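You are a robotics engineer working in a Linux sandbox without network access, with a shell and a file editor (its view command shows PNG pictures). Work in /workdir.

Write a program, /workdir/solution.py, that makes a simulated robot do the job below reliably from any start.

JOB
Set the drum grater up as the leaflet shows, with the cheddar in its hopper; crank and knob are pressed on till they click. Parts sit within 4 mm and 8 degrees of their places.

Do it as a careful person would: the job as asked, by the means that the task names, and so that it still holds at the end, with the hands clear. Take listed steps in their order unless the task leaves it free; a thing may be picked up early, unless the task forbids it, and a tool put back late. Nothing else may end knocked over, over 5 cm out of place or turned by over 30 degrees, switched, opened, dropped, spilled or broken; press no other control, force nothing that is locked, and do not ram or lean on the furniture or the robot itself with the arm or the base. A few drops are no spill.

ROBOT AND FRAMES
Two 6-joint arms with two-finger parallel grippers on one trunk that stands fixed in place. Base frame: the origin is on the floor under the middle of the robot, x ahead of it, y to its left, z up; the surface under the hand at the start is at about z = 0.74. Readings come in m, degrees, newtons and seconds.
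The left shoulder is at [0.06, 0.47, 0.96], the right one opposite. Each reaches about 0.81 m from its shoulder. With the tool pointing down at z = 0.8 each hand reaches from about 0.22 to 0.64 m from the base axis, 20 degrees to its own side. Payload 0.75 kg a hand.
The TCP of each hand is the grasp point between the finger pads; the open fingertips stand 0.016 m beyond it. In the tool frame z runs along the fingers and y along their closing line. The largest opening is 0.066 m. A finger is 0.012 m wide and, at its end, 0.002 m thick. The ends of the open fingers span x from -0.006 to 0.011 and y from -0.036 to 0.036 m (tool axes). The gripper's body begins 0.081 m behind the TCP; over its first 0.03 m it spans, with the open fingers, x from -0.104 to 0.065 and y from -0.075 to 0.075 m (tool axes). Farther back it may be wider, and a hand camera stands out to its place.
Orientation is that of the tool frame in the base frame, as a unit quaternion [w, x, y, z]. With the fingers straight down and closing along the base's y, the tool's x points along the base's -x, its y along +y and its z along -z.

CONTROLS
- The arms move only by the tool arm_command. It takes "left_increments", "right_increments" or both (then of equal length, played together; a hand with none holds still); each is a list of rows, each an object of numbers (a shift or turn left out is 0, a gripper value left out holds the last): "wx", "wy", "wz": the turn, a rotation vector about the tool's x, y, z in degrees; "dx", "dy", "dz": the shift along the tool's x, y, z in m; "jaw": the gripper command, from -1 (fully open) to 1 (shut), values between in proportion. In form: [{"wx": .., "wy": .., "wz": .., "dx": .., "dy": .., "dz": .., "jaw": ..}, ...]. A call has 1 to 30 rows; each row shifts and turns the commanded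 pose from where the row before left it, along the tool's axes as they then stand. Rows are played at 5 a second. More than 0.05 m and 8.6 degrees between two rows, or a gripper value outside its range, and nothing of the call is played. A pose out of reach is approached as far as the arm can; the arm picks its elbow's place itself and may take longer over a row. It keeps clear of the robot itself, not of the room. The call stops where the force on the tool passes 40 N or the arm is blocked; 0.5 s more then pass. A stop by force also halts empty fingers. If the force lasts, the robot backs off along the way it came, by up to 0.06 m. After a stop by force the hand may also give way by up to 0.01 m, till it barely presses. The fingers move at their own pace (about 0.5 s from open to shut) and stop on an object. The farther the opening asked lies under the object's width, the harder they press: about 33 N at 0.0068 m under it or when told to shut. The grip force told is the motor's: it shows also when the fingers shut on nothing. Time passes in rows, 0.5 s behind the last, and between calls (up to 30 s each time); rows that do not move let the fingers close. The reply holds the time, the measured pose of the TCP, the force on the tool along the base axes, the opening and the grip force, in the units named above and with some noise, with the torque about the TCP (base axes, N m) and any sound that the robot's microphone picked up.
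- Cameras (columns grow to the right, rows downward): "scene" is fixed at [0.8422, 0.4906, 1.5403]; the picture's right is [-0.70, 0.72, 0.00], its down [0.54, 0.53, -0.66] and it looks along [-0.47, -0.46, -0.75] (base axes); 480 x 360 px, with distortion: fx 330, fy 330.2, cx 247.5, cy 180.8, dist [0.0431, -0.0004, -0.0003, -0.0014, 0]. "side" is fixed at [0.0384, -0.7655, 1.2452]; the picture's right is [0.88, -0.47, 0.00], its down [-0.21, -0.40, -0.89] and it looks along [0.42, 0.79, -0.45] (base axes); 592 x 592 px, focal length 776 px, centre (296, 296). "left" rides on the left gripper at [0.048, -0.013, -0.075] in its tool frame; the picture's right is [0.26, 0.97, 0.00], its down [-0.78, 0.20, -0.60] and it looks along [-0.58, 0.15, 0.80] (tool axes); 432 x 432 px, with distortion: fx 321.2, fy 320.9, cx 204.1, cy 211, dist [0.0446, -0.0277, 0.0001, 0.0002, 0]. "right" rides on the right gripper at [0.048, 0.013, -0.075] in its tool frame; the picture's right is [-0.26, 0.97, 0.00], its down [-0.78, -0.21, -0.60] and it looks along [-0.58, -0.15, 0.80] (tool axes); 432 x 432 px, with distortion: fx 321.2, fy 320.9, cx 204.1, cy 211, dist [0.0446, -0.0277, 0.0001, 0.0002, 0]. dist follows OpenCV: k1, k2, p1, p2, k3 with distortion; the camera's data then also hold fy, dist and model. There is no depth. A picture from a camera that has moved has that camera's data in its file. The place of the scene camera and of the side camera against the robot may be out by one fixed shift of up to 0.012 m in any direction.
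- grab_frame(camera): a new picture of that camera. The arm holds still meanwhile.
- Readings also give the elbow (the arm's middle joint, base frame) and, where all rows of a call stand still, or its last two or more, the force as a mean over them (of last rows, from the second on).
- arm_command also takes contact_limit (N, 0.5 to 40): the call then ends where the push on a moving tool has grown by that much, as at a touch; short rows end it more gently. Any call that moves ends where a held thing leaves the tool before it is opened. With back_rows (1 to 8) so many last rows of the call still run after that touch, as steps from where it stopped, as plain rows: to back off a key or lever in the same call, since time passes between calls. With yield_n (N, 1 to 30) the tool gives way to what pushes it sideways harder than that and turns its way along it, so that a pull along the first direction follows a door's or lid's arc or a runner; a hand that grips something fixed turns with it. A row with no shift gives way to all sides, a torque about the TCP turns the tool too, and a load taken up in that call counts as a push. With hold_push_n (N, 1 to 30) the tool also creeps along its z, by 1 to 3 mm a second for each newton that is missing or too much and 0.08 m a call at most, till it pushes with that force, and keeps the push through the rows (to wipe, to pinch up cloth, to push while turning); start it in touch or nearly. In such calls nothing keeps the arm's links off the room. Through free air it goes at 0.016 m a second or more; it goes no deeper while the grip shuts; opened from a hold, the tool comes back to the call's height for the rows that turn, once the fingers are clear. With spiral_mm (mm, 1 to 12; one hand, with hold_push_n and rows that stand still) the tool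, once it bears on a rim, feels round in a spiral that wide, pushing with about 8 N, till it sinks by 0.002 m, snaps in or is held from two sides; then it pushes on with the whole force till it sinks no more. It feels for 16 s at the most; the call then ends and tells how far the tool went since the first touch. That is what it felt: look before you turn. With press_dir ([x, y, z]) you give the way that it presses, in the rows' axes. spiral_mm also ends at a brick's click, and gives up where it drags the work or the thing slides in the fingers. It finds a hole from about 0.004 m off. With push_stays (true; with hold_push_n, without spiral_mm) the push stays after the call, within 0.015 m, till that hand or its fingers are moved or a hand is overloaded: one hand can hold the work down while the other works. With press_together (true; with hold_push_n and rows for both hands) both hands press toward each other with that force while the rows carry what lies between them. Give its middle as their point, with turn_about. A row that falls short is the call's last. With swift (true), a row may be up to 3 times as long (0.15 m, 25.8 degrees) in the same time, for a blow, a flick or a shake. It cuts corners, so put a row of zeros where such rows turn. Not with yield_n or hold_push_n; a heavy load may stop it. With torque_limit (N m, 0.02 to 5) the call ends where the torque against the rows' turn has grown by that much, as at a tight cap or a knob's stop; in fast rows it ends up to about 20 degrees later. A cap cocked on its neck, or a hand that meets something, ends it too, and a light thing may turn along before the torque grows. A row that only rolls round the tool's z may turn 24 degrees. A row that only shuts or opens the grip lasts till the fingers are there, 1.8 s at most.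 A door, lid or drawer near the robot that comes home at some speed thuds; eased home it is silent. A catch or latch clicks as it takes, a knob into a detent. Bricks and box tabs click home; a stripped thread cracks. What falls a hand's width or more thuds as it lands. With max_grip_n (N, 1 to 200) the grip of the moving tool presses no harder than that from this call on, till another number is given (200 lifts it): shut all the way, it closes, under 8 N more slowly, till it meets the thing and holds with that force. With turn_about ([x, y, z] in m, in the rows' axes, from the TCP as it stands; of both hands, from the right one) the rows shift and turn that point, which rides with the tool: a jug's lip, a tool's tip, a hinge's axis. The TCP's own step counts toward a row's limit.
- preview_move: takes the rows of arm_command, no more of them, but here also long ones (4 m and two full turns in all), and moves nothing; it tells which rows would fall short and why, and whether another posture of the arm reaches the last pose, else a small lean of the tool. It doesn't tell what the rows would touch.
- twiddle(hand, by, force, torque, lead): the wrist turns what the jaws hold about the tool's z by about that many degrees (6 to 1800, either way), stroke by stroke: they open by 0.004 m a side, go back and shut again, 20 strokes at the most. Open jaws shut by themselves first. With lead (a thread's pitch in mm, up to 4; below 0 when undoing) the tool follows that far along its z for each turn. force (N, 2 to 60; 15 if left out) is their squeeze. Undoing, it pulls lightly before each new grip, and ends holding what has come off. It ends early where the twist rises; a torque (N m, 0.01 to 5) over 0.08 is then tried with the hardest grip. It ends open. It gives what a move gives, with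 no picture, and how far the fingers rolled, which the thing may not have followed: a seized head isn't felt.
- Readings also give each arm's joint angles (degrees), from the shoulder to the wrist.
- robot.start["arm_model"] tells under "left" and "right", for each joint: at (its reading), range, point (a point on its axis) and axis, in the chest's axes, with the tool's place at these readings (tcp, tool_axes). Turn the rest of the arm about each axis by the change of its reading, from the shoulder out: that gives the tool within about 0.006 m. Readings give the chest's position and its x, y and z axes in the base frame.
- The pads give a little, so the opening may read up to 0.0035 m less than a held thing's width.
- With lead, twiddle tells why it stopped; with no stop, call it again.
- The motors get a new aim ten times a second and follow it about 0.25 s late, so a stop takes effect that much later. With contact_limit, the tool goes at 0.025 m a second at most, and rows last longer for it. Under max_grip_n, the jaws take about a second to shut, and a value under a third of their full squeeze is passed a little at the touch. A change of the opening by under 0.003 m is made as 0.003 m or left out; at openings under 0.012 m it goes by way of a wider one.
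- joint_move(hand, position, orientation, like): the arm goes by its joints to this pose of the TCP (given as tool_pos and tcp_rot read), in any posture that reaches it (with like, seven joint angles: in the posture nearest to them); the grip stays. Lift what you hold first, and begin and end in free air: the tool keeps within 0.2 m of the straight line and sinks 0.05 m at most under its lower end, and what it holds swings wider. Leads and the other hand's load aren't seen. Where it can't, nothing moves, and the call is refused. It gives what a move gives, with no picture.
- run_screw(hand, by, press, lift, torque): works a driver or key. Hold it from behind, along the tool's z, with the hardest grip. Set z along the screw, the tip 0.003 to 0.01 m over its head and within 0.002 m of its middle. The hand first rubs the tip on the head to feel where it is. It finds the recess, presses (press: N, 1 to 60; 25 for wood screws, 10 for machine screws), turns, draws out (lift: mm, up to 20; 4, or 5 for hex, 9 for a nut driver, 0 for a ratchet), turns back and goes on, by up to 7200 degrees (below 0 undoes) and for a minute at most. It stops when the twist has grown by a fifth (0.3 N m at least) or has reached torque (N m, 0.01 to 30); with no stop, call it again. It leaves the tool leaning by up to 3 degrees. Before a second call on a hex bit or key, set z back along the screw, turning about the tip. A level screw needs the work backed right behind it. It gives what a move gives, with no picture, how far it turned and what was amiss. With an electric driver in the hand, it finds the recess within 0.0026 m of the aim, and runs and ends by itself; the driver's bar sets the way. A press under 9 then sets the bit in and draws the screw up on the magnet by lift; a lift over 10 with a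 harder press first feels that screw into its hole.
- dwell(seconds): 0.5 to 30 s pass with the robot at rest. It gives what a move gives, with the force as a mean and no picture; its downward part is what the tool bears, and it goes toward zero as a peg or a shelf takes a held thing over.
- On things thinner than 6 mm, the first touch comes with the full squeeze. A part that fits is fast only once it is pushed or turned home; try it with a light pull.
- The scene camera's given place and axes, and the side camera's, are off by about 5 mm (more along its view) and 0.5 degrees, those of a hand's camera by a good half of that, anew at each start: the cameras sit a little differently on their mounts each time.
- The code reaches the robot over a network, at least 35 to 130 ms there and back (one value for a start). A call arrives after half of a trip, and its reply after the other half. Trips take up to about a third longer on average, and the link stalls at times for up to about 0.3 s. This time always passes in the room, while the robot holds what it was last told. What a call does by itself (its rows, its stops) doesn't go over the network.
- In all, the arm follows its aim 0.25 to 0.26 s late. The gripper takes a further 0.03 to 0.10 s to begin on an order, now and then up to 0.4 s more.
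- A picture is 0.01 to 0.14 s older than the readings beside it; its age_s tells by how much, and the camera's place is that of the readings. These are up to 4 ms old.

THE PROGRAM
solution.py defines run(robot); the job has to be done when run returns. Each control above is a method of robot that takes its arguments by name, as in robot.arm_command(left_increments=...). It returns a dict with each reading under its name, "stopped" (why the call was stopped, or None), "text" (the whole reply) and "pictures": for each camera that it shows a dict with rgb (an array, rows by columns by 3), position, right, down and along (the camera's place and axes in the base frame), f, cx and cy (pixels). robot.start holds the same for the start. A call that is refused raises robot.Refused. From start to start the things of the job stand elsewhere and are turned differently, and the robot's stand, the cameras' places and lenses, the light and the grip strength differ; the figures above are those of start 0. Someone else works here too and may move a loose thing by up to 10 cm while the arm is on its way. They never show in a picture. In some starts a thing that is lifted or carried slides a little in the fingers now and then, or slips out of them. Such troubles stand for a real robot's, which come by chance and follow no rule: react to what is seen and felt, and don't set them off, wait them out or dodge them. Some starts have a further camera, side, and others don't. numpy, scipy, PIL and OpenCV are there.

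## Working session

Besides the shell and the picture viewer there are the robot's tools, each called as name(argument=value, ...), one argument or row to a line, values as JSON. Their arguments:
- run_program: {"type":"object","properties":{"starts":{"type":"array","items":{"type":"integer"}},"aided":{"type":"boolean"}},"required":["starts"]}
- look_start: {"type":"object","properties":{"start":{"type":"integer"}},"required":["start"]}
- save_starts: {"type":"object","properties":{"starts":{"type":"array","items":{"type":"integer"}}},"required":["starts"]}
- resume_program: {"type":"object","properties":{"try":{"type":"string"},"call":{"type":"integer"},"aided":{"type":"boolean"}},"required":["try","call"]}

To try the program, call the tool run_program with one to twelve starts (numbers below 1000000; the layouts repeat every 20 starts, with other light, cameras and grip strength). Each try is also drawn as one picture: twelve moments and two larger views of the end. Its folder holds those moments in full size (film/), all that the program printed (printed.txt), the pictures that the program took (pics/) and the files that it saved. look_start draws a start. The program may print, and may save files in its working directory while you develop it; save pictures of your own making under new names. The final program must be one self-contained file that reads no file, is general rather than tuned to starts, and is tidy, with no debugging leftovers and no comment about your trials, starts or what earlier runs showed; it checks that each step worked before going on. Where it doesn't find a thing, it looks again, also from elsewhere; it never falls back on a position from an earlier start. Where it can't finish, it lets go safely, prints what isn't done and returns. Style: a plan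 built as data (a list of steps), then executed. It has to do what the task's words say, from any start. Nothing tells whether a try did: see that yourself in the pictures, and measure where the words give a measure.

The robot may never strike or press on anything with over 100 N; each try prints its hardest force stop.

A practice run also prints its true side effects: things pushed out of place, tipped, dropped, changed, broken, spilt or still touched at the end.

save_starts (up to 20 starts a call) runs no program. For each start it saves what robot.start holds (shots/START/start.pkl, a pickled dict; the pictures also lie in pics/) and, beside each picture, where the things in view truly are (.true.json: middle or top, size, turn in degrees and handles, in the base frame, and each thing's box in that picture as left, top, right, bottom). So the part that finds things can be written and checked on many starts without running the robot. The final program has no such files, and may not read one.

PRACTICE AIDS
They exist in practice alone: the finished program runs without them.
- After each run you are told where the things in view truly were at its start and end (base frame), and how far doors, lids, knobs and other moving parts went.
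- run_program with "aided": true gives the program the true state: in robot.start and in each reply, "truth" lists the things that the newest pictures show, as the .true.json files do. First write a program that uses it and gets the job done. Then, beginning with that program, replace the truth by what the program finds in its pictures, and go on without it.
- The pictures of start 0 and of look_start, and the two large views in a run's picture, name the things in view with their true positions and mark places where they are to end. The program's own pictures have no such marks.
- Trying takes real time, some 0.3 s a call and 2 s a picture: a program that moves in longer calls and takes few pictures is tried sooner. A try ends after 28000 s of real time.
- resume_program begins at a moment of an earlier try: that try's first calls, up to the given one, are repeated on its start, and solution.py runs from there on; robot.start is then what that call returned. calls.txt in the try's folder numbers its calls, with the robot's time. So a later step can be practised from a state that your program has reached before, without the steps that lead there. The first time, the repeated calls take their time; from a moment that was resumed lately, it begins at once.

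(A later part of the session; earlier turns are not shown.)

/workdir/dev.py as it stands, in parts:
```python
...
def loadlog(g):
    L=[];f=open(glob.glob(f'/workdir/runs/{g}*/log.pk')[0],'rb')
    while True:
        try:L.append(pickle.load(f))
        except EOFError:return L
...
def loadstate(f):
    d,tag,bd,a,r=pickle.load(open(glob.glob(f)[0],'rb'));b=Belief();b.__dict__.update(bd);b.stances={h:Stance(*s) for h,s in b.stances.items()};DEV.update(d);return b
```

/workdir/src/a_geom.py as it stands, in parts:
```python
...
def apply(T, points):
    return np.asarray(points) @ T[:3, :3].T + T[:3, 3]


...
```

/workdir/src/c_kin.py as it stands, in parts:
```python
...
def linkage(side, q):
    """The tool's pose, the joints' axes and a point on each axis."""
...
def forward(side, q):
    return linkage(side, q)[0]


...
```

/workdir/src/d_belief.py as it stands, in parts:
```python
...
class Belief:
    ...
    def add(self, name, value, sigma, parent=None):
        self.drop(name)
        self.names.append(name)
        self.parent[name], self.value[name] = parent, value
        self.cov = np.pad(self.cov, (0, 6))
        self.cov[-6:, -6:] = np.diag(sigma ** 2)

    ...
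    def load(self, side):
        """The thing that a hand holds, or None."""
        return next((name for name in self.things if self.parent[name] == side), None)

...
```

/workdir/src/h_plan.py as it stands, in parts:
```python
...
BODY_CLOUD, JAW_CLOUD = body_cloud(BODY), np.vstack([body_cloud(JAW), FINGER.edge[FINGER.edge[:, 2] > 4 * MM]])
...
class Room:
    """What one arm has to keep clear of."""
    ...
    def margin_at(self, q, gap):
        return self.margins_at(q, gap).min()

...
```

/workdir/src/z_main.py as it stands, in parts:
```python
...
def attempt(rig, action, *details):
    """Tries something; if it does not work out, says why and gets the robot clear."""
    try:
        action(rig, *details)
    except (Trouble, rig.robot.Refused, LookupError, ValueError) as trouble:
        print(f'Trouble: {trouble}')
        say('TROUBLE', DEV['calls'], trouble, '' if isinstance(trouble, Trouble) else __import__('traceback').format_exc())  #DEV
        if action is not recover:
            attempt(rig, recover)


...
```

```bash
cd /workdir && cat src/j_see.py src/l_base.py
```

```text
# ---------------------------------------------------------------- looking about

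# Postures from which each hand's camera covers its half of the table.
SURVEY = {
    'right': [(60, 7, 79, 0, 84, 40), (28, 18, 61, 12, 100, -47), (21, 38, 39, 1, 113, -120), (-5, 15, 69, 7, 106, -90),
              (30, -24, 107, 5, 89, 25)],
    'left': [(54, -5, 92, 2, 81, 35), (20, 12, 70, 13, 98, -55), (14, 32, 49, 1, 109, -127), (-14, 17, 67, 7, 107, -98),
             (14, -28, 110, 8, 91, 10)],
}
IN_PLANE = spread((1, 1, 0), (0, 0, 1))

# The turns after which a part looks much the same; the other parts may be mistaken end for end.
LOOKALIKES = {'bowl': [], 'cheddar': [], 'barrel': [rot(2, 180)],
              'hopper': [UPTURNED] + [rot(axis, angle) for axis in (0, 1) for angle in (90, -90)]}


def likeness(belief, views, name, match):
    """How well the edges of a thing match some views; this is over 1 where it truly is."""
    if name != 'hopper':
        return match / 0.48
    # Mere grain matches the faint hopper fairly well, so while it is empty its walls also have to stand out.
    total, size = 8, 6
    for view in [] if seated(belief, 'cheddar') else views:
        for trace in traces_in(belief, view, [name], 1):
            weight = trace.weight * (SHAPES[name].edge[trace.index, 2] > 0.014)
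            total, size = total + weight @ trace.prominence() / 0.22, size + weight.sum()
    return min(total / size, match / 0.33)


def survey(rig, subject):
    """Looks the table over with both hands, calibrates the arms and finds everything on it."""
    belief, views = rig.belief, []
    rig.follow('left', [HOME])
    for side, postures in SURVEY.items():
        for q in np.radians(postures):
            rig.follow(side, [q])
            views.append(rig.look(side))
        rig.follow(side, [HOME])
        rig.arms[side].gain = np.median([view.gain for view in views if view.side == side], 0)
    refine(belief, views, SIDES, (12, 6, 3, 1.5), learn=False)
    find_slabs(belief, views)
    refine(belief, views, [*SLABS, *SIDES], (2, 1), learn=False)
    find_leaflet(belief, views)
    find_table(belief, views)
    for name in RESTS:
        if find_part(belief, views, name) < 0.42:
            belief.drop(name)
            rig.doubtful.add(name)
    refine(belief, views, [*SLABS, *SIDES, *RESTS])
    for name in set(RESTS) - rig.doubtful:
        belief.loosen(name, spread(1, 2))
    rig.checked.add(subject)
    if 'drum' in belief:
        belief.cradle = middle('drum', belief.pose('drum'))[:2]
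    DEV['W'] = align(belief, DEV['truth']) if DEV['truth'] else np.eye(4)  #DEV
    say('survey', rig.doubtful, dev_err(belief, RESTS))  #DEV


def take_bearings(rig, views, without=()):
    """Fixes the cameras against the things that still are where they were; notes those that are gone."""
    belief = rig.belief
    names = [name for name in (*belief.things, *SIDES) if name not in ('leaflet', *without, *rig.doubtful)]
    trial = belief.copy()
    PRIOR[0] = belief.copy()  #DEV
    fits = refine(trial, views, names, (5, 2.5, 1.5, 1))
    scores = {name: likeness(trial, views, name, match) for name, (match, size) in fits.items() if size}
    misfits = [name for name, score in scores.items() if score < 1 and name not in SIDES]
    say('  bearings', ' '.join(f'{n}:{m:.2f}/{s:.0f}' for n, (m, s) in fits.items() if s), f"HL {scores.get('hopper', 9):.2f}")  #DEV
    if misfits:
        refine(belief, views, set(names) - set(misfits), (5, 2.5, 1.5, 1))
    else:
        belief.adopt(trial)
    rig.misfits = {name for name in misfits if fits[name][1] > 12}
    rig.doubtful |= {name for name in rig.misfits if scores[name] < 0.62}


def knob_reversed(belief, views):
    """Whether the end of the knob that shows best has a hole where none is believed to be, or the other way round."""
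    ends = [(0.4, False)]
    for view in views:
        solids = view.solids(belief)
        T = solids.pop('knob')[1]
        eye = inv(T)[:3, 3]
        closed = eye[2] > 0
        face = np.c_[np.vstack([circle(size * MM, 12) for size in (16, 7, 3.5)]), np.full(36, 0.033 * closed)]
        uv = view.project(apply(T, face)).astype(np.float32)
        hidden = any(shape.hides(inv(U)[:3, 3], apply(inv(U) @ T, face)).any() for shape, U in solids.values())
        if view.shows(uv).all() and not hidden:
            red = cv2.remap(cv2.blur(np.float32(view.rgb[..., 0]) + 10, (3, 3)), uv[None], None, cv2.INTER_LINEAR)[0]
            holed = np.percentile(red[12:], 10) < 0.68 * np.median(red[:12])
            ends.append((unit(eye - face.mean(0))[2] * np.sign(eye[2]), holed == closed))
    return max(ends)[1]


def track(rig, views, name, sigma, flips=()):
    """Follows a thing that may have moved by sigma, or may lie turned by one of the flips; tells whether it is seen."""
    belief = rig.belief
    T, centre = belief.pose(name), belief.pose(name) @ shift(*SHAPES[name].middle)
    trial = belief.copy()
    match, size = refine(trial, views, [name], (4, 2, 1))[name]
    if size < 4:
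        return False
    search = Search(belief, views, name)
    found = search.near(T, belief.doubt(name, views[-1].camera, centre) + np.diag(sigma ** 2))[1]
    found = rolled_like(found, T) if SHAPES[name].lathed else found
    poses = [found] + [U @ about(SHAPES[name].middle, R) for U in (found, trial.pose(name)) for R in flips]
    rival = belief.copy()
    rival_match = choose(rival, views, name, poses, np.minimum(sigma, spread(3, 4)), belief.parent[name])
    scores = search.rate(np.array([trial.pose(name), rival.pose(name)]), 1)
    say(f'  track {name} {match:.2f}/{size:.0f} rival {rival_match:.2f}', scores, delta(trial.pose(name), T) / spread(1, 1), np.array(offset(name, trial.pose(name), rival.pose(name))) * (1000, 1))  #DEV
    distance, angle = offset(name, trial.pose(name), rival.pose(name))
    if rival_match - match + (scores[1] - scores[0]) * (distance > 5 * MM or angle > 10) > 0.08:
        trial, (match, size) = rival, refine(rival, views, [name], (1.5, 1))[name]
    if name == 'knob' and match > 0.48 and not seated(belief, name) and knob_reversed(trial, views):
        say('REVERSED')  #DEV
        trial.relabel(name, about(SHAPES[name].middle, UPTURNED))
        trial.loosen(name, spread(1.5, 2))
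        match = refine(trial, views, [name], (4, 2, 1))[name][0]
    say('  likeness', name, round(likeness(trial, views, name, match), 2))  #DEV
    if likeness(trial, views, name, match) < 1:
        return False
    belief.adopt(trial)
    rig.doubtful.discard(name)
    return True


def seated(belief, name):
    return name in SEATS and belief.parent.get(name) == SEATS[name].on


def shaken(belief, name, share=0.6):
    """A part of the grater and all below it may have shifted in their seats; what was tipped falls back."""
    for part in belief.lineage(name):
        if part in ('post', 'barrel') and seated(belief, part):
            seat = SEATS[part]
            off = delta(inv(seat.pose) @ belief.value[part], np.eye(4))
            belief.value[part] = seat.pose @ nudged(np.eye(4), np.clip(off, -2.5 * seat.play, 2.5 * seat.play))
        if part == 'base' or seated(belief, part):
            belief.loosen(part, share * (SEATS[part].play if part in SEATS else IN_PLANE))


def observe(rig, sides, names=(), sigma=spread(2, 3)):
    """Looks with some hands at some things; returns those that are not seen near where they are believed to be."""
    views = [rig.look(side) for side in sides]
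    riders = [name for name in rig.belief.things if set(rig.belief.lineage(name)) & set(names)]
    take_bearings(rig, views, riders)
    lost = [name for name in names if not track(rig, views, name, sigma)]
    dev_views(rig.belief, views, 'obs_' + '_'.join(names))  #DEV
    say(' observe', DEV['calls'], list(sides), 'lost', lost, dev_err(rig.belief, [SEATS[n].on for n in names if n in SEATS] + list(names)))  #DEV
    return lost


def look_at(rig, points, distance, views=(), without=(), **wishes):
    """Looks at some points with an empty hand, from another side than earlier views."""
    eyes = [rig.belief.pose(view.camera, view.stances)[:3, 3] for view in views]
    sides = [side for side in SIDES if not rig.belief.load(side)]
    side = aim(rig, sides, points, distance, eyes, without=(*without, *(sides if len(sides) == 2 else ())), **wishes)
    if not side:
        raise Trouble('there is no place to look from')
    return rig.look(side)


def sight_shaft(rig):
    """The drum's turn about its axis shows only at the square end of its shaft, and only to within some degrees."""
    belief, T = rig.belief, rig.belief.pose('drum')
    views = [look_at(rig, apply(T, SHAPES['shaft'].corners[4:] + MM * Z), 0.11, rise=20, prefer=[T[:3, 2]])]
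    take_bearings(rig, views)
    T, trial = belief.pose('drum'), belief.copy()
    trial.drop('drum')
    choose(trial, views, 'shaft', [T @ pose(rot(2, angle)) for angle in range(-40, 50, 10)], spread(0.5, (0.3, 0.3, 6)))
    seen, square = rolled_like(T, trial.pose('shaft')), frame(T[:3, 3], T[:3, 2], Z)
    say(' shaft turn', offset('drum', seen, square)[1])  #DEV
    belief.relabel('drum', inv(T) @ (square if offset('drum', seen, square)[1] < 7 else seen))
    dev_views(belief, views, 'shaft')  #DEV
    say(' shaft', DEV['calls'], dev_roll(belief))  #DEV


def examine(rig, name):
    """Looks closely from two sides at the place where a part is believed to be; tells whether it is there."""
    belief, views = rig.belief, []
    T = belief.pose(name)
    for rise in (35, 50):
        views.append(look_at(rig, apply(T, SHAPES[name].skin[:12]), 0.12 + SHAPES[name].radius, views, [name],
                             rise=rise, prefer=[T[:3, 2], -T[:3, 2]] if name == 'knob' and not views else None))
    take_bearings(rig, views, [name])
    flips = [] if name in rig.clicked else LOOKALIKES.get(name, [UPTURNED])
    seen = track(rig, views, name, spread(3, 6), flips)
    if not seated(belief, name):
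        # A poor match may be that of a part which has fallen over, so its other ways of resting are tried too.
        score = Search(belief, views, name).rate(belief.pose(name)[None], 1)[0] if seen else 0.25
        rival, near = belief.copy(), np.linalg.norm(TABLE_AREA - middle(name, T)[:2], axis=1) < 0.05
        if score < 0.52 and find_part(rival, views, name, TABLE_AREA[near]) > score + 0.1:
            say('  RIVAL', name, score, offset(name, rival.pose(name), belief.pose(name)))  #DEV
            belief.adopt(rival)
            seen = track(rig, views, name, spread(3, 6), flips)
    if seen:
        ground(belief, name)
    dev_views(belief, views, 'examine_' + name)  #DEV
    say(' examine', DEV['calls'], name, seen, dev_err(belief, [name]))  #DEV
    if seen and name == 'drum' and not seated(belief, 'crank'):
        sight_shaft(rig)
    return seen


def locate(rig, name):
    """Makes sure of a loose part's pose; one that is not where it was is looked for nearby, then all over the table."""
    belief = rig.belief
    last = middle(name, belief.pose(name)) if name in belief else None
    if name not in rig.doubtful and examine(rig, name):
        return
    home = seat_pose(belief, name) if last is not None and SEATS[name].on in belief else None
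    if home is not None and np.linalg.norm((middle(name, home) - last)[:2]) < 0.06:
        belief.add(name, home, spread(3, 4))
        if examine(rig, name):
            return
    for nearby in (True, False, False)[last is None:]:
        belief.drop(name)
        rig.doubtful.add(name)
        views, area = [], TABLE_AREA
        if nearby:
            area = area[np.linalg.norm(area - last[:2], axis=1) < 0.16]
            for rise in (80, 55, 55):
                views.append(look_at(rig, np.array([[*last[:2], 0.78]]), 0.3, views, rise=rise))
        else:
            for side, postures in SURVEY.items():
                for q in np.radians(postures):
                    if Room(belief, side, [OTHER[side]]).margin_at(q, OPEN) > 0.02:
                        travel(rig, side, q, OPEN)
                        views.append(rig.look(side))
        take_bearings(rig, views)
        for _ in range(2 if nearby else 4):
            if find_part(belief, views, name, area) > 0.15:
                area = area[np.linalg.norm(area - middle(name, belief.pose(name))[:2], axis=1) > 0.04]
                if examine(rig, name):
                    return
    belief.drop(name)
    raise Trouble(f'the {name} is nowhere in sight')


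def find_slab(rig, name):
    """Looks down on the base or a board, which may have been moved."""
    belief, views = rig.belief, []
    for distance, rise, size in ((0.24, 65, 6), (0.33, 80, 50), (0.33, 55, 70)):
        views.append(look_at(rig, apply(belief.pose(name), SHAPES[name].skin[:12]), distance, views, [name], rise=rise))
        take_bearings(rig, views[-1:], [other for other in belief.things if name in belief.lineage(other)])
        if track(rig, views, name, spread((size, size, 0.1), (0.02, 0.02, min(size, 20)))):
            dev_views(belief, views, name)  #DEV
            say(' slab', dev_err(belief, [name]))  #DEV
            return
    raise Trouble(f'the {name} is not in sight')


# ---------------------------------------------------------------- the base

def plan_stroke(belief, goal):
    """The hand, the grasp and the base's poses for the stroke that takes the base farthest toward a goal."""
    T = belief.pose('base')
    way = delta(goal, T) * (1, 1, 0, 0, 0, 1)
    # The base clings to the table and turns less than the hand does, the more so the less it slides.
    lag = 14 * DEG * np.exp(-np.linalg.norm(way[:3]) / 0.06)
    way[5] += np.clip(2 * way[5], -lag, lag)
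    count = int(max(np.linalg.norm(way[:3]) / 0.015, abs(way[5]) / (8 * DEG))) + 1
    poses = np.array([nudged(T, way * k / count) for k in range(count + 1)])
    options = []
    for side, grasp in product(SIDES, grasps('base')):
        tools = poses @ grasp.tool
        q = belief.joints_for(side, tools)
        costs = np.maximum(strain(q), strain(belief.joints_for(side, tools @ shift(0, 0, -BACK_OFF))))
        costs[1:][np.abs(np.diff(q, axis=0)).max(1) > 0.5] = np.inf
        costs = np.maximum.accumulate(costs) + 2 * tools[0, 2, 2] - 0.4 * np.arange(count + 1)
        if tools[0, 2, 2] < -0.5:
            options += [(costs[k], k, side, grasp) for k in range(1, count + 1) if costs[k] < np.inf]
    rooms = {side: Room(belief, side, ('base', OTHER[side])) for side in SIDES}
    for _, k, side, grasp in sorted(options, key=lambda option: option[0]):
        if all(rooms[side].margin(U @ grasp.tool @ shift(0, 0, -back), opening(grasp.width)) > 6 * MM
               for U in poses[:k + 1] for back in (0, BACK_OFF)):
            say('stroke', side, k, count, (T @ grasp.tool)[:3, 2], way / spread(1, 1))  #DEV
            return side, grasp, poses[:k + 1]
    raise Trouble('the base is out of reach')


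def drag(rig, side, poses):
    """Pulls the gripped base through some poses; the soft arm is kept taut and led on from where it has got to."""
    belief, arm = rig.belief, rig.arms[side]
    belief.hang('base', side)
    record = [np.inf] * 3
    for _ in range(2 * len(poses) + 8):
        here = belief.pose('base')
        left = delta(poses[-1], here) * (1, 1, 0, 0, 0, 1)
        steps = max(np.linalg.norm(left[:3]) / 0.012, abs(left[5]) / (6 * DEG))
        taut = arm.told - arm.q - lead(side, arm.q, 0)
        wrench = np.linalg.solve(jacobian(side, arm.q, here[:3, 3]).T, STIFFNESS * taut)  #DEV
        say('   drag', left / spread(1, 1), delta(poses[-1], here)[2:5] / spread(1, 1)[2:5], np.degrees(taut), wrench, arm.force)  #DEV
        crept = abs(here[2, 3] - poses[0][2, 3])
        if steps < 0.7 or crept > 8 * MM:
            break
        if steps > record[-3] - 0.1:
            arm.forget(1)
            raise Trouble('the arm is held up')
        record.append(steps)
        q = rig.line(side, tool_for(belief, 'base', nudged(here, left / max(steps, 1))))[-1]
        rig.send({side: np.linspace(arm.told, q + lead(side, q, 0) + 0.85 * taut, 4)[1:]})


def base_placed(rig, name, leeway=1.4):
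    distance, angle = apart(workplace(rig.belief), rig.belief.pose(name))
    return distance < 0.017 * leeway and angle < 7.5 * leeway or seated(rig.belief, 'post')


def in_the_way(belief):
    """The loose parts that the base would meet on its way to the workplace."""
    T = belief.pose('base')
    poses = [nudged(T, delta(workplace(belief), T) * share) for share in np.linspace(0, 1, 20)]
    clouds = {name: apply(belief.pose(name), SHAPES[name].edge)
              for name in RESTS if name in belief and belief.parent[name] is None}
    return [name for name, cloud in clouds.items() if min(beyond_slab('base', U, cloud).min() for U in poses) < 4 * MM]


def place_base(rig, name):
    belief = rig.belief
    for other in [*filter(None, map(belief.load, SIDES)), *in_the_way(belief)]:
        put_aside(rig, other)
    for _ in range(6):
        if base_placed(rig, name, 1):
            return
        side, grasp, poses = plan_stroke(belief, workplace(belief))
        seize(rig, side, name, grasp)
        try:
            drag(rig, side, poses)
        finally:
            T = belief.pose(name)
            belief.add(name, on_table(*T[:2, 3], np.arctan2(T[1, 0], T[0, 0])), spread((4, 4, 0.1), (0.02, 0.02, 4)))
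            rig.relax(side)
            back_off(rig, side, OPEN)
            find_slab(rig, name)
```

```bash
cd /workdir && grep -n -i -B3 -A3 "TROUBLE" runs/038_start56/log.txt | cut -c1-260 | head -150; cat src/y_dev.py; cat dev.py
```

```text
397-== state knob call 313 t 639.3 cpu 116 wall 819
398-handiest crank ((1.91665499755998), 'right') [ 0.87  0.05 -0.5 ]
399-  !! 315 None right hand out of reach, approached as far as the arm can: row 19 (row 19: the arm would meet the robot's body; short by 0.016 m and 4.0 degrees)
400:TROUBLE 315 the arm stopped: out of reach 
401-== state knob call 316 t 664.6 cpu 130 wall 849
402-handiest crank ((1.91665499755998), 'right') [ 0.87  0.05 -0.5 ]
403-  !! 317 None right hand out of reach, approached as far as the arm can: row 3 (row 3: the arm would meet the robot's body; short by 0.01 m and 1.0 degrees)
404:TROUBLE 317 the arm stopped: out of reach 
405-== state knob call 318 t 669.4 cpu 132 wall 854
406-handiest crank ((1.91665499755998), 'right') [ 0.87  0.05 -0.5 ]
407-  !! 319 None right hand out of reach, approached as far as the arm can: row 1 (row 1: the arm would meet the robot's body; short by 0.011 m and 0.0 degrees)
408:TROUBLE 319 the arm stopped: out of reach 
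409-== state knob call 320 t 673.2 cpu 134 wall 858
410-handiest crank ((1.91665499755998), 'right') [ 0.87  0.05 -0.5 ]
411-  !! 321 None right hand out of reach, approached as far as the arm can: row 1 (row 1: the arm would meet the robot's body; short by 0.01 m and 1.0 degrees)
412:TROUBLE 321 the arm stopped: out of reach 
413-== state knob call 322 t 677.4 cpu 136 wall 864
414-handiest crank ((1.91665499755998), 'right') [ 0.87  0.05 -0.5 ]
415-  !! 323 None right hand out of reach, approached as far as the arm can: row 4 (row 4: the arm would meet the robot's body; short by 0.01 m and 1.0 degrees)
416:TROUBLE 323 the arm stopped: out of reach 
417-== state knob call 324 t 682.4 cpu 139 wall 873
418-handiest crank ((1.91665499755998), 'right') [ 0.87  0.05 -0.5 ]
419-  !! 325 None right hand out of reach, approached as far as the arm can: row 1 (row 1: the arm would meet the robot's body; short by 0.004 m and 1.0 degrees)
420:TROUBLE 325 the arm stopped: out of reach 
421-== state knob call 326 t 686.7 cpu 141 wall 880
422-handiest crank ((1.91665499755998), 'right') [ 0.87  0.05 -0.5 ]
423-  bearings right board:0.90/23 knob:0.85/25 hopper:0.70/2 base:0.63/36 bowl:0.94/3 post:0.94/10 barrel:0.57/50 crank:0.77/42 right:0.84/38 HL 1.33
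--
508-plan cheddar [(0), (1)] right [(0.0), (1.95)] tool [ 0.14 -0.48 -0.87] [-0.02  0.53 -0.85] 0.031
509-== state cheddar call 392 t 823.1 cpu 161 wall 1058
510-  !! 393 stopped in row 6 (right hand): the held thing left the tool; the commanded pose is now the measured one stopped in row 6 (right hand): the held thing left the tool; the commanded pose is now the measured one
511:TROUBLE 393 the arm stopped: stopped in row 6 (right hand): the held thing left the tool; the commanded pose is now the measured one 
512-== state cheddar call 394 t 829.0 cpu 162 wall 1066
513-  bearings left board:0.84/7 right board:0.97/49 pusher:0.94/2 base:0.82/40 bowl:0.80/19 post:0.85/9 barrel:0.75/25 crank:0.73/27 knob:0.88/45 right:0.95/72 HL 9.00
514-  track cheddar 0.22/66 rival 0.69 [0.28 0.76] [-0.01 -0.29  0.16  0.9  -1.24 -3.71] [15.77 18.38]
--
525-   steer [ 2.58  5.22  8.45 -0.7  -0.14  0.2 ]
526-   steer [ 2.81  4.8   8.24 -0.47  0.56  0.56]
527- gripped cheddar 0.0491 0.0316 3.7
528:TROUBLE 409 the fingers missed the cheddar 
529-== state cheddar call 410 t 864.1 cpu 165 wall 1106
530-  bearings left board:0.81/3 right board:0.97/34 pusher:0.93/6 base:0.79/34 bowl:0.80/15 post:0.86/10 barrel:0.84/15 crank:0.85/19 knob:0.88/25 right:0.96/72 HL 9.00
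531-  track cheddar 0.14/56 rival 0.57 [0.13 0.63] [ 0.12  0.18 -0.11  0.2  -0.05  0.12] [10.09  1.26]
--
542-   steer [ 2.55  4.68 13.43 -0.89  0.41 -0.09]
543-   steer [ 3.28  5.14 13.16 -0.81  0.53 -0.  ]
544- gripped cheddar 0.04 0.0316 7.4
545:TROUBLE 427 the arm is held up 
546-== state cheddar call 429 t 909.4 cpu 170 wall 1152
547-  bearings left board:0.88/8 right board:0.95/39 pusher:0.81/6 base:0.84/40 bowl:0.80/21 post:0.94/7 barrel:0.75/15 crank:0.85/20 knob:0.85/25 right:0.96/72 HL 9.00
548-  track cheddar 0.30/56 rival 0.37 [0.22 0.37] [-0.3   0.18  0.05 -0.14  0.21  0.19] [4.43 7.55]
VERB=[True];PRIOR=[None]
def say(*a):
    if VERB[0]==2:
        with open('log.txt','a') as f: print(' '.join(map(str,a)).replace('np.float64','').replace('np.int32','').replace('np.int64',''),file=f)
    elif VERB[0]: print(*a)
def overlay(b,v,sc=1.5,names=None):
    im=cv2.resize((255*np.clip(v.rgb[:,:,::-1]/210.,0,1)**.8).astype(np.uint8),None,fx=sc,fy=sc,interpolation=cv2.INTER_CUBIC)
    for t in traces_in(b,v,b.things+[v.side] if names is None else names,1):
        for x,y in (t.uv+0.5)*sc-0.5: cv2.circle(im,(int(x*16),int(y*16)),8,(0,255,0),-1,cv2.LINE_AA,4)
    return im[::-1,::-1].copy()
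def align(b,TR):
    ns=[n for n in b.things if n in TR and n not in('leaflet',) and b.carrier(n) is None]
    A=np.array([middle(n,b.pose(n))[:2] for n in ns]);B=np.array([TR[n]['centre'][:2] for n in ns])
    x=least_squares(lambda x:np.r_[((A-[.4,0])@hinge(2,x[2])[:2,:2].T+[.4,0]+x[:2]-B).ravel(),x[2]*0.01],np.r_[np.median(B-A,0),0],loss='cauchy',f_scale=.001).x
    return shift(x[0],x[1],0)@about(np.array([.4,0,0]),hinge(2,x[2]))
import pickle,time
np.set_printoptions(suppress=True,linewidth=200,precision=2)
NM={'grater base':'base','grater post':'post','grater barrel':'barrel','grating drum':'drum','grater hopper':'hopper','cheddar block':'cheddar','grater pusher':'pusher','small blue bowl':'bowl','grater crank':'crank','grater knob':'knob','grater leaflet':'leaflet'}
def tname(t): return NM.get(t['name']) or ('left board' if t['size'][2]>0.015 else 'right board')
T0=time.time();DEV=dict(calls=0,truth={},t=0)
def dev_log(*a):
    with open('log.pk','ab') as f: pickle.dump(a,f)
def dev_sent(rig,orders,last,reply,options):
    DEV['t']=reply['time_s'];DEV['grip']={h:reply[h+'_grasp_force'] for h in SIDES}
    if last:
        for h in orders: a=rig.arms[h];dev_log('sent',DEV['calls'],h,orders[h],a.told,None,a.q,options,{k:v for k,v in reply.items() if k not in('pictures','truth')})
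    extra=[l for l in reply['text'].split('\n') if l and not l.startswith(('left_','right_','left joints','right joints','time_s','chest','truth','stops so far'))]
    extra=[l for l in extra if not l.lower().startswith(('played','all rows'))]
    if reply['stopped'] or extra: say('  !!',DEV['calls'],reply['stopped'],' / '.join(extra)[:400])
def dev_look(rig,side,q): dev_log('look',DEV['calls'],side,q,rig.arms[side].q)
class Spy:
    def __init__(s,r): s.r=r;s.start=r.start;s.Refused=r.Refused
    def __getattr__(s,k):
        def f(**kw):
            o=getattr(s.r,k)(**kw);DEV['calls']+=1
            if k=='grab_frame' and o.get('truth'): DEV['truth'].update({tname(t):t for t in o['truth']})
            return o
        return f
def dev_views(b,views,tag,names=None):
    n=f"{DEV['calls']:03d}_{tag.replace(' ','')}";cv2.imwrite(n+'.jpg',np.hstack([overlay(b,v,1.5,names) for v in views]))
    pickle.dump(({**b.__dict__,'prior':PRIOR[0] and PRIOR[0].__dict__,'W':DEV.get('W')},[dict(side=v.side,rgb=v.rgb,f=v.focal[0],fy=v.focal[1],cx=v.centre[0],cy=v.centre[1],dist=v.lens,gain=v.gain,st={h:tuple(x) for h,x in v.stances.items()}) for v in views],DEV['truth']),open(n+'.pk','wb'))
def dev_err(b,names):
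    TR=DEV['truth']
    if not TR: return ''
    W=DEV.get('W',np.eye(4))
    return ' '.join(f"{n}{((middle(n,W@b.pose(n))-TR[n]['centre'])*1000).round(1)} tilt {np.degrees(np.arccos(np.clip(b.pose(n)[2,2],-1,1))):.1f}/{TR[n]['tilt']}" for n in names if n in TR and n in b)
def dev_roll(b):
    if 'drum' not in b: return
    T=b.pose('drum');t=DEV['truth'].get('drum');mine=(np.degrees(np.arctan2(T[2,0],T[2,1]))+45)%90-45
    if not t: return round(mine,1)
    h=np.diff(t['foot_top_z'])[0]-0.107*abs(np.cos(np.radians(t['tilt'])));return round(mine,1),round(np.degrees(np.arcsin(np.clip((h/.056)**2-1,0,1)))/2)
def dev_score(rig):
    if not DEV['truth']: return
    rig.robot.grab_frame(camera='scene');TR=DEV['truth'];nom={'base':np.eye(4)};out=[]
    B=pose(rot(2,TR['base']['yaw']),(*TR['base']['centre'][:2],.74));B=min((B,B@pose(rot(2,180))),key=lambda B:apart(B,rig.belief.pose('base'))[1])
    for n,s in SEATS.items():
        nom[n]=nom[s.on]@s.pose;d=(apply(inv(B),TR[n]['centre'])-middle(n,nom[n]))*1000
        out.append(f"{n} {d[0]:.0f},{d[1]:.0f},{d[2]:.0f}"+(f" y{(TR[n]['yaw']-TR['base']['yaw']+45)%90-45:.0f}" if n in('post','barrel','hopper','cheddar','pusher') else '')+(f" t{TR[n]['tilt']}" if (TR[n]['tilt']+1)%90>2 else ''))
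    say('SCORE base',TR['base']['yaw'],' | '.join(out),'roll',dev_roll(rig.belief),rig.clicked)
import copyreg
for c_ in (Stance,Grasp): copyreg.pickle(c_,lambda s:(tuple,(tuple(s),)))
def dev_save(rig,tag):
    pickle.dump((DEV,tag,rig.belief.__dict__,{h:a.__dict__ for h,a in rig.arms.items()},{k:v for k,v in rig.__dict__.items() if k not in('robot','belief','arms','views')}),open(f"state_{DEV['calls']:03d}.pk",'wb'));say('== state',tag,'call',DEV['calls'],'t',DEV['t'],'cpu',round(time.process_time()),'wall',round(time.time()-T0))
def dev_load(rig):
    import os
    rig.robot=Spy(rig.robot);VERB[0]=2;cv2.setNumThreads(1)
    if rig.robot.start['time_s']<1: return 0
    d,tag,b,a,r=pickle.load(open(open('/workdir/resume.txt').read().strip(),'rb'));DEV.update(d);rig.belief.__dict__.update(b);rig.__dict__.update(r)
    rig.belief.stances={h:Stance(*s) for h,s in b['stances'].items()}
    rig.grasps={h:Grasp(*g) for h,g in rig.grasps.items()}
    for h in a: rig.arms[h].__dict__.update(a[h])
    if os.path.exists('/workdir/inject.py'): exec(open('/workdir/inject.py').read())
    return tag
import glob,pickle,time,sys,os
os.environ['OPENBLAS_NUM_THREADS']='1'
for f in sorted(glob.glob('/workdir/src/*.py')): exec(compile(open(f).read(),f,'exec'))
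cv2.setNumThreads(1)
np.set_printoptions(suppress=True,linewidth=200,precision=2)
NM={'grater base':'base','grater post':'post','grater barrel':'barrel','grating drum':'drum','grater hopper':'hopper','cheddar block':'cheddar','grater pusher':'pusher','small blue bowl':'bowl','grater crank':'crank','grater knob':'knob','grater leaflet':'leaflet'}
def tname(t): return NM.get(t['name']) or ('left board' if t['size'][2]>0.015 else 'right board')
def loadsv(s):
    b=Belief();V=[];home={h:inverse(h,pose(rot(1,180),(0.28,-SIDES[h]*0.5,1.05))) for h in SIDES}
    for h in SIDES: b.add((h,-1),np.eye(4),spread(.35,.1));b.stances[h]=Stance(home[h],0.066,(h,-1))
    for h in SIDES:
        for i in range(5):
            p=pickle.load(open(f'/workdir/sv/{s}/s{h[0]}{i}.pkl','rb'))['pic']
            C=frame(p['position'],p['along'],p['down']);b.add((h,i),np.eye(4),spread(.35,.1))
            v=View(h,p,{**b.stances,h:Stance(inverse(h,C@inv(MOUNT[h])),0.066,(h,i))});v.balance(C);V.append(v)
    return b,V,{tname(t):t for t in pickle.load(open(f'/workdir/sv/{s}/start.pk','rb'))['truth']}

def loadlog(g):
    L=[];f=open(glob.glob(f'/workdir/runs/{g}*/log.pk')[0],'rb')
    while True:
        try:L.append(pickle.load(f))
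        except EOFError:return L
def loadpk(f):
    d,vs,TR=pickle.load(open(f,'rb'));b=Belief();b.__dict__.update(d);b.stances={h:Stance(*s) for h,s in b.stances.items()};V=[]
    for p in vs:
        v=View(p['side'],p,{h:Stance(*s) for h,s in p['st'].items()});v.balance(b.pose(v.camera,v.stances),p['gain']);V.append(v)
    return b,V,TR

def loadstate(f):
    d,tag,bd,a,r=pickle.load(open(glob.glob(f)[0],'rb'));b=Belief();b.__dict__.update(bd);b.stances={h:Stance(*s) for h,s in b.stances.items()};DEV.update(d);return b
```

```bash
cd /workdir && grep -h -i "TROUBLE" runs/03[0-8]_start*/log.txt runs/033_start*/printed.txt 2>/dev/null | sed -E 's/TROUBLE [0-9]+ //; s/Trouble: //' | cut -c1-120 | sort | uniq -c | sort -rn | head -50
```

```text
      7 there is no way to handle the hopper 
      6 the arm stopped: out of reach 
      5 the grater is no longer as it was 
      4 the grater is no longer as it was
      3 the post has shifted in the fingers 
      3 the base is no longer where it was 
      3 the barrel has shifted in the fingers 
      2 the way is out of reach 
      2 the hopper has shifted in the fingers 
      2 the crank is not seen in its seat 
      2 the bowl has shifted in the fingers 
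      1 the way is out of reach
      1 the hopper is not seen in its seat 
      1 the fingers missed the cheddar 
      1 the bowl does not go in 
      1 the base is no longer where it was
      1 the barrel is no longer where it was 
      1 the arm stopped: stopped in row 9 (right hand): the held thing left the tool; the commanded pose is now the measured one
      1 the arm stopped: stopped in row 8 (right hand): the held thing left the tool; the commanded pose is now the measured one
      1 the arm stopped: stopped in row 8 (left hand): the held thing left the tool; the commanded pose is now the measured one 
      1 the arm stopped: stopped in row 7 (right hand): the held thing left the tool; the commanded pose is now the measured one
      1 the arm stopped: stopped in row 6 (right hand): the held thing left the tool; the commanded pose is now the measured one
      1 the arm stopped: stopped in row 5 (right hand): the held thing left the tool; the commanded pose is now the measured one
      1 the arm stopped: stopped in row 3 (left hand): the held thing left the tool; the commanded pose is now the measured one 
      1 the arm stopped: stopped in row 14 (right hand): the held thing left the tool; the commanded pose is now the measured on
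      1 the arm stopped: out of reach
      1 the arm is held up 
```

```bash
cd /workdir && grep -l "meet the robot" runs/*/log.txt | head -30; grep -h "out of reach" runs/*/log.txt | sed -E 's/.*\(row [0-9]+: //; s/;.*//' | sort | uniq -c; cat > t50.py <<'E'
from dev import *
L=loadlog('038_start56')
b=loadstate('runs/038_start56/state_313.pk')
room=Room(b,'right',(*b.things,'table','left'))
for e in L:
    if e[0]=='sent' and 313<=e[1]<=332:
        _,c,h,orders,told,_,q,opt,rep=e
        T=forward(h,q);G=forward(h,told)
        body=apply(T,BODY_CLOUD);bt=apply(G,BODY_CLOUD)
        print(c,h,np.degrees(q),T[:3,3],'told',G[:3,3],'margin',room.margin_at(q,0.06).round(4),room.margin_at(told,0.06).round(4),'r',np.linalg.norm(body[:,:2],axis=1).min().round(3),'nearest',body[np.linalg.norm(body[:,:2],axis=1).argmin()], 'wrist',linkage(h,q)[2][3], 'out of reach' in rep['text'])
E
python3 t50.py; cat src/c_kin.py
```

```text
runs/019_start15/log.txt
runs/028_start11/log.txt
runs/038_start56/log.txt
      1 TROUBLE 105 the arm stopped: out of reach 
      1 TROUBLE 315 the arm stopped: out of reach 
      1 TROUBLE 317 the arm stopped: out of reach 
      1 TROUBLE 319 the arm stopped: out of reach 
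      1 TROUBLE 321 the arm stopped: out of reach 
      1 TROUBLE 323 the arm stopped: out of reach 
      1 TROUBLE 325 the arm stopped: out of reach 
      1 TROUBLE 40 the way is out of reach 
      1 TROUBLE 41 the way is out of reach 
      1 TROUBLE 524 the arm stopped: out of reach 
      1 joint 2 at its end (1 is at the shoulder)
     10 the arm would meet the robot's body
314 left [  4.89 -28.2  109.82   0.1   88.2   -0.28] [0.3  0.45 1.1 ] told [0.3  0.45 1.1 ] margin 0.034 0.034 r 0.451 nearest [0.24 0.38 1.22] wrist [0.27 0.45 1.3 ] False
315 right [ 75.88  31.69 102.48 -78.1   57.48 -50.59] [ 0.34 -0.05  0.88] told [ 0.35 -0.03  0.84] margin 0.0249 0.0091 r 0.126 nearest [ 0.12 -0.03  0.96] wrist [ 0.16 -0.06  0.97] True
316 left [  4.78 -28.28 109.81   0.12  88.08  -0.27] [0.3  0.45 1.1 ] told [0.3  0.45 1.11] margin 0.034 0.034 r 0.451 nearest [0.24 0.38 1.22] wrist [0.27 0.45 1.3 ] False
316 right [ 76.01  31.71 102.49 -78.38  57.48 -50.39] [ 0.34 -0.05  0.88] told [ 0.34 -0.04  0.89] margin 0.0243 0.0323 r 0.125 nearest [ 0.12 -0.03  0.96] wrist [ 0.16 -0.06  0.97] False
317 right [ 78.2   30.32 105.21 -78.9   58.37 -48.69] [ 0.32 -0.05  0.88] told [ 0.35 -0.03  0.84] margin 0.0126 0.0091 r 0.11 nearest [ 0.1  -0.04  0.96] wrist [ 0.14 -0.07  0.97] True
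318 left [  4.78 -28.28 109.81   0.12  88.08  -0.27] [0.3  0.45 1.1 ] told [0.3  0.45 1.11] margin 0.034 0.034 r 0.451 nearest [0.24 0.38 1.22] wrist [0.27 0.45 1.3 ] False
318 right [ 78.06  30.39 104.98 -79.29  58.19 -48.48] [ 0.32 -0.05  0.88] told [ 0.32 -0.05  0.89] margin 0.0138 0.0196 r 0.111 nearest [ 0.11 -0.03  0.96] wrist [ 0.15 -0.07  0.98] False
319 right [ 77.71  30.83 104.5  -79.86  57.88 -48.28] [ 0.32 -0.05  0.88] told [ 0.35 -0.03  0.84] margin 0.0151 0.0091 r 0.113 nearest [ 0.11 -0.03  0.96] wrist [ 0.15 -0.06  0.97] True
320 left [  4.72 -28.29 109.81   0.14  88.08  -0.28] [0.3  0.45 1.1 ] told [0.3  0.45 1.11] margin 0.034 0.034 r 0.451 nearest [0.24 0.38 1.22] wrist [0.27 0.45 1.3 ] False
320 right [ 77.68  30.9  103.93 -79.76  57.82 -48.67] [ 0.32 -0.04  0.88] told [ 0.32 -0.04  0.89] margin 0.0167 0.0223 r 0.113 nearest [ 0.11 -0.03  0.96] wrist [ 0.15 -0.06  0.98] False
321 right [ 77.5   31.23 103.61 -80.29  57.49 -48.4 ] [ 0.32 -0.04  0.88] told [ 0.35 -0.03  0.84] margin 0.0172 0.0091 r 0.114 nearest [ 0.11 -0.03  0.96] wrist [ 0.15 -0.06  0.97] True
322 left [  4.72 -28.28 109.8    0.14  88.08  -0.28] [0.3  0.45 1.1 ] told [0.3  0.45 1.11] margin 0.034 0.034 r 0.451 nearest [0.24 0.38 1.22] wrist [0.27 0.45 1.3 ] False
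322 right [ 77.4   31.29 103.2  -80.19  57.5  -48.89] [ 0.33 -0.04  0.88] told [ 0.33 -0.04  0.89] margin 0.0187 0.0245 r 0.115 nearest [ 0.11 -0.03  0.96] wrist [ 0.15 -0.06  0.98] False
323 right [ 77.3   30.4  105.4  -78.59  61.59 -47.09] [ 0.33 -0.07  0.88] told [ 0.35 -0.03  0.84] margin 0.0172 0.0091 r 0.118 nearest [ 0.11 -0.03  0.96] wrist [ 0.15 -0.07  0.97] True
324 left [  4.72 -28.28 109.8    0.14  88.08  -0.28] [0.3  0.45 1.1 ] told [0.3  0.45 1.11] margin 0.034 0.034 r 0.451 nearest [0.24 0.38 1.22] wrist [0.27 0.45 1.3 ] False
324 right [ 77.27  30.4  105.09 -78.99  61.5  -46.98] [ 0.33 -0.06  0.88] told [ 0.33 -0.06  0.89] margin 0.0187 0.0242 r 0.118 nearest [ 0.11 -0.03  0.96] wrist [ 0.15 -0.07  0.97] False
325 right [ 77.02  30.83 104.72 -79.2   60.   -46.8 ] [ 0.33 -0.06  0.88] told [ 0.35 -0.03  0.84] margin 0.018 0.0091 r 0.119 nearest [ 0.11 -0.03  0.96] wrist [ 0.15 -0.07  0.97] True
326 left [  4.7  -28.28 109.8    0.2   88.08  -0.29] [0.3  0.45 1.1 ] told [0.3  0.45 1.11] margin 0.034 0.034 r 0.451 nearest [0.24 0.38 1.22] wrist [0.27 0.45 1.3 ] False
326 right [ 76.99  30.82 104.23 -79.38  60.   -46.59] [ 0.33 -0.06  0.88] told [ 0.33 -0.05  0.89] margin 0.0199 0.0252 r 0.119 nearest [ 0.12 -0.03  0.96] wrist [ 0.15 -0.06  0.97] False
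327 right [ 74.73  40.83  97.61 -84.46  55.28 -47.58] [ 0.35 -0.03  0.83] told [ 0.35 -0.03  0.84] margin 0.0051 0.0091 r 0.136 nearest [ 0.13 -0.02  0.91] wrist [ 0.18 -0.05  0.92] False
329 right [ 72.66  42.42  96.68 -85.31  54.19 -47.21] [ 0.37 -0.03  0.82] told [ 0.37 -0.03  0.83] margin 0.016 0.0219 r 0.152 nearest [ 0.15 -0.02  0.9 ] wrist [ 0.19 -0.05  0.91] False
330 right [ 70.11  45.19  94.   -87.27  52.29 -47.87] [ 0.39 -0.03  0.8 ] told [ 0.39 -0.02  0.82] margin 0.0307 0.034 r 0.173 nearest [ 0.17 -0.02  0.89] wrist [ 0.21 -0.05  0.9 ] False
331 right [ 70.12  45.2   94.08 -88.2   52.38 -47.19] [ 0.39 -0.03  0.81] told [ 0.39 -0.02  0.82] margin 0.0312 0.034 r 0.173 nearest [ 0.17 -0.02  0.88] wrist [ 0.21 -0.05  0.9 ] False
332 right [ 70.13  45.12  94.22 -87.78  52.29 -47.5 ] [ 0.39 -0.03  0.81] told [ 0.39 -0.02  0.82] margin 0.0305 0.034 r 0.173 nearest [ 0.17 -0.02  0.88] wrist [ 0.21 -0.05  0.9 ] False
# ---------------------------------------------------------------- the arms' geometry

SIDES = {'left': -1, 'right': 1}
OTHER = {'left': 'right', 'right': 'left'}
SHOULDER = {side: np.array([0.06, -0.47 * sign, 0.96]) for side, sign in SIDES.items()}
UPPER_ARM, FOREARM, HAND = np.array([0.05955, 0, 0.3]), 0.3, 0.1997
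LIMITS = np.radians([[-170, 170], [-100, 66], [25, 174], [-170, 170], [8, 122], [-170, 170]])
MOUNT = {'left': nudged(np.eye(4), np.array([0.0482, -0.0128, -0.0737, -0.5441, -0.4191, 1.2643])),
         'right': nudged(np.eye(4), np.array([0.0482, 0.0128, -0.0737, -0.4481, -0.5829, 1.7591]))}
FINGER = Shape(wedge(BLACK, (-14.2, 16, 3.1, 16.4, -20), (-1.5, 8.4, -0.25, 1.15, 16.5)), spacing=1.5)
FINGER_HULL = Shape(wedge(BLACK, (-25, 23, 4.8, 29.5, -50), (-2, 9, -0.7, 1.6, 17.1)),
                    wedge(BLACK, (-28, 34, 1, 36, -80), (-24, 31, 1, 33, -43)), spacing=6)


def hinge(axis, angle):
    c, s = np.cos(angle), np.sin(angle)
    return np.array([[c, -s, 0], [s, c, 0], [0, 0, 1]] if axis == 2 else [[c, 0, s], [0, 1, 0], [-s, 0, c]])


def linkage(side, q):
    """The tool's pose, the joints' axes and a point on each axis."""
    sign, shoulder = SIDES[side], SHOULDER[side]
    waist = hinge(2, sign * q[0])
    forearm = waist @ hinge(1, q[1] + q[2]) @ hinge(2, sign * q[3])
    tool = forearm @ hinge(1, q[4]) @ hinge(2, sign * q[5])
    elbow = shoulder + waist @ hinge(1, q[1]) @ UPPER_ARM
    wrist = elbow + forearm[:, 2] * FOREARM
    axes = np.array([sign * Z, waist[:, 1], waist[:, 1], sign * forearm[:, 2], forearm[:, 1], sign * tool[:, 2]])
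    return pose(tool, wrist + tool[:, 2] * HAND), axes, np.array([shoulder, shoulder, elbow, wrist, wrist, wrist])


def forward(side, q):
    return linkage(side, q)[0]


def jacobian(side, q, point):
    """How a point that rides with the tool shifts, and the tool turns, with each joint."""
    _, axes, origins = linkage(side, q)
    return np.vstack([np.cross(axes, point - origins).T, axes.T])


def inverse(side, T):
    """The joint angles, elbow up, for a tool pose or a stack of them; NaN where a pose is out of reach."""
    sign, upper, crook = SIDES[side], np.linalg.norm(UPPER_ARM), np.arctan2(UPPER_ARM[0], UPPER_ARM[2])
    x, y, z = np.moveaxis(T[..., :3, 3] - T[..., :3, 2] * HAND - SHOULDER[side], -1, 0)
    cosine = np.clip((x * x + y * y + z * z - upper ** 2 - FOREARM ** 2) / (2 * upper * FOREARM), -1, 1)
    bend, waist = np.arccos(cosine), np.arctan2(y, x)
    lift = np.arctan2(np.hypot(x, y), z) - np.arctan2(FOREARM * np.sin(bend), upper + FOREARM * cosine)
    u, v, w = np.moveaxis(T[..., :3, :3], (-2, -1), (0, 1))
    u, v = u * np.cos(waist) + v * np.sin(waist), v * np.cos(waist) - u * np.sin(waist)
    u, w = u * np.cos(lift + bend) - w * np.sin(lift + bend), w * np.cos(lift + bend) + u * np.sin(lift + bend)
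    q = np.stack([sign * waist, lift - crook, bend + crook, sign * np.arctan2(v[2], u[2]),
                  np.arctan2(np.hypot(u[2], v[2]), w[2]), sign * np.arctan2(w[1], -w[0])], -1)
    return np.where(allowed(q)[..., None], q, np.nan)


def allowed(q):
    return np.all((q > LIMITS[:, 0]) & (q < LIMITS[:, 1]), -1)


def fingers(tool, gap):
    """The frames of the two fingers; the second is mirrored."""
    return [tool @ pose(np.diag([1.0, way, 1.0]), (0, way * gap / 2, 0)) for way in (1, -1)]
```

```bash
cd /workdir && cat > t50.py <<'E'
from dev import *
import re
for g in ('019_start15','028_start11'):
  L=loadlog(g)
  for e in L:
    if e[0]=='sent':
        _,c,h,orders,told,_,q,opt,rep=e
        if "robot's body" in rep['text']:
            T=forward(h,q);G=forward(h,told)
            body=apply(T,BODY_CLOUD)
            print(g,c,h,np.degrees(q),T[:3,3],'told',G[:3,3],'nearest',body[np.linalg.norm(body[:,:2],axis=1).argmin()], 'wrist',linkage(h,q)[2][3], [l for l in rep['text'].split('\n') if 'body' in l])
# the closest postures reached without complaint
near=[]
for f in glob.glob('runs/03[0-8]_start*/log.pk')+glob.glob('runs/02[0-9]_start*/log.pk'):
    L=loadlog(f.split('/')[1]+'/..//'+f.split('/')[1]) if 0 else None
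    fh=open(f,'rb')
    while True:
        try:e=pickle.load(fh)
        except EOFError:break
        if e[0]=='sent' and 'out of reach' not in e[-1]['text']:
            h=e[2]
            for q in list(e[3])[::3]+[e[6]]:
                body=apply(forward(h,q),BODY_CLOUD[::5]);r=np.linalg.norm(body[:,:2],axis=1)
                if r.min()<0.15: near.append((r.min(),*body[r.argmin()],f.split('/')[1],e[1]))
near.sort()
seen=set()
for n in near:
    if n[4] in seen: continue
    seen.add(n[4]);print(np.round(n[:4],3).tolist(),n[4:])
E
python3 t50.py 2>&1 | cut -c1-400 | head -50; grep -n "out of reach" -B3 -A3 runs/033_start103/calls.txt | cut -c1-300 | head
```

```text
019_start15 268 right [ 74.83  41.67 109.38 -86.03  67.88  57.9 ] [ 0.35 -0.12  0.81] told [ 0.34 -0.11  0.81] nearest [ 0.13 -0.06  0.86] wrist [ 0.16 -0.09  0.88] ["right hand out of reach, approached as far as the arm can: row 18 (row 18: the arm would meet the robot's body; short by 0.003 m and 1.0 degrees)"]
019_start15 272 right [ 74.98  42.62 108.41 -85.32  68.08  56.6 ] [ 0.35 -0.12  0.81] told [ 0.35 -0.1   0.81] nearest [ 0.13 -0.05  0.86] wrist [ 0.16 -0.09  0.88] ["right hand out of reach, approached as far as the arm can: row 3 (row 3: the arm would meet the robot's body; short by 0.003 m and 1.0 degrees)"]
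019_start15 275 right [ 73.74  42.54 110.11 -78.68  68.76  51.21] [ 0.34 -0.15  0.79] told [ 0.35 -0.11  0.81] nearest [ 0.14 -0.06  0.85] wrist [ 0.17 -0.1   0.87] ["right hand out of reach, approached as far as the arm can: row 3 (row 3: the arm would meet the robot's body; short by 0.007 m and 3.0 degrees)"]
028_start11 524 right [ 53.32  19.91 116.21  13.8   57.5  -25.9 ] [ 0.22 -0.19  0.81] told [ 0.36 -0.16  0.83] nearest [ 0.19 -0.13  0.91] wrist [ 0.28 -0.18  1.01] ["right hand out of reach, approached as far as the arm can: row 13 (row 13: the arm would meet the robot's body; short by 0.004 m and 6.0 degrees)"]
[0.067, 0.065, -0.016, 0.963] ('038_start57', 305)
[0.069, 0.069, -0.004, 1.072] ('037_start46', 394)
[0.071, 0.07, -0.016, 0.964] ('027_start19', 353)
[0.072, 0.069, -0.022, 1.063] ('030_start9', 434)
[0.072, 0.072, 0.006, 1.089] ('029_start4', 458)
[0.072, 0.072, -0.006, 1.073] ('031_start26', 411)
[0.073, 0.067, -0.027, 0.968] ('021_start15', 289)
[0.074, 0.071, -0.024, 1.035] ('027_start7', 338)
[0.077, 0.075, -0.014, 1.076] ('031_start28', 426)
[0.077, 0.076, -0.015, 1.075] ('030_start1', 458)
[0.077, 0.073, -0.026, 1.08] ('037_start49', 415)
[0.077, 0.077, -0.006, 0.937] ('032_start33', 320)
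[0.078, 0.076, -0.013, 1.097] ('030_start0', 433)
[0.078, 0.077, -0.016, 1.076] ('032_start32', 437)
[0.079, 0.079, -0.002, 1.152] ('029_start18', 57)
[0.08, 0.076, -0.025, 1.034] ('028_start14', 281)
[0.08, 0.079, -0.017, 1.08] ('031_start35', 449)
[0.081, 0.08, -0.012, 1.081] ('038_start55', 504)
[0.082, 0.08, -0.017, 0.914] ('038_start54', 386)
[0.082, 0.077, 0.027, 1.079] ('031_start22', 478)
[0.083, 0.078, -0.03, 1.099] ('037_start51', 513)
[0.084, 0.081, -0.02, 1.14] ('038_start59', 148)
[0.085, 0.081, 0.025, 1.076] ('038_start56', 487)
[0.085, 0.079, -0.033, 1.077] ('025_start2', 298)
[0.086, 0.085, 0.006, 1.019] ('037_start48', 410)
[0.087, 0.079, -0.036, 1.063] ('030_start3', 445)
[0.087, 0.087, 0.007, 1.069] ('030_start4', 197)
[0.087, 0.085, 0.02, 1.139] ('025_start19', 185)
[0.089, 0.088, -0.013, 0.894] ('029_start17', 297)
[0.09, 0.086, -0.024, 0.985] ('028_start11', 518)
[0.09, 0.087, -0.024, 1.04] ('025_start13', 408)
[0.091, 0.091, 0.003, 0.958] ('037_start53', 315)
[0.091, 0.087, 0.026, 1.202] ('038_start58', 448)
[0.092, 0.091, -0.011, 0.982] ('028_start8', 433)
[0.092, 0.091, 0.009, 1.079] ('031_start25', 437)
[0.092, 0.089, 0.025, 0.996] ('031_start31', 479)
[0.092, 0.088, 0.027, 1.098] ('032_start37', 181)
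[0.092, 0.092, -0.001, 0.949] ('029_start6', 337)
[0.093, 0.08, -0.048, 0.931] ('028_start12', 343)
[0.093, 0.092, 0.014, 1.087] ('029_start9', 165)
[0.093, 0.092, 0.014, 1.099] ('027_start1', 222)
[0.093, 0.091, -0.021, 0.897] ('027_start13', 312)
[0.095, 0.086, -0.039, 0.979] ('032_start44', 370)
[0.099, 0.089, 0.045, 1.083] ('038_start60', 448)
[0.1, 0.09, 0.044, 1.075] ('037_start52', 434)
[0.101, 0.1, 0.016, 1.076] ('025_start1', 234)
```

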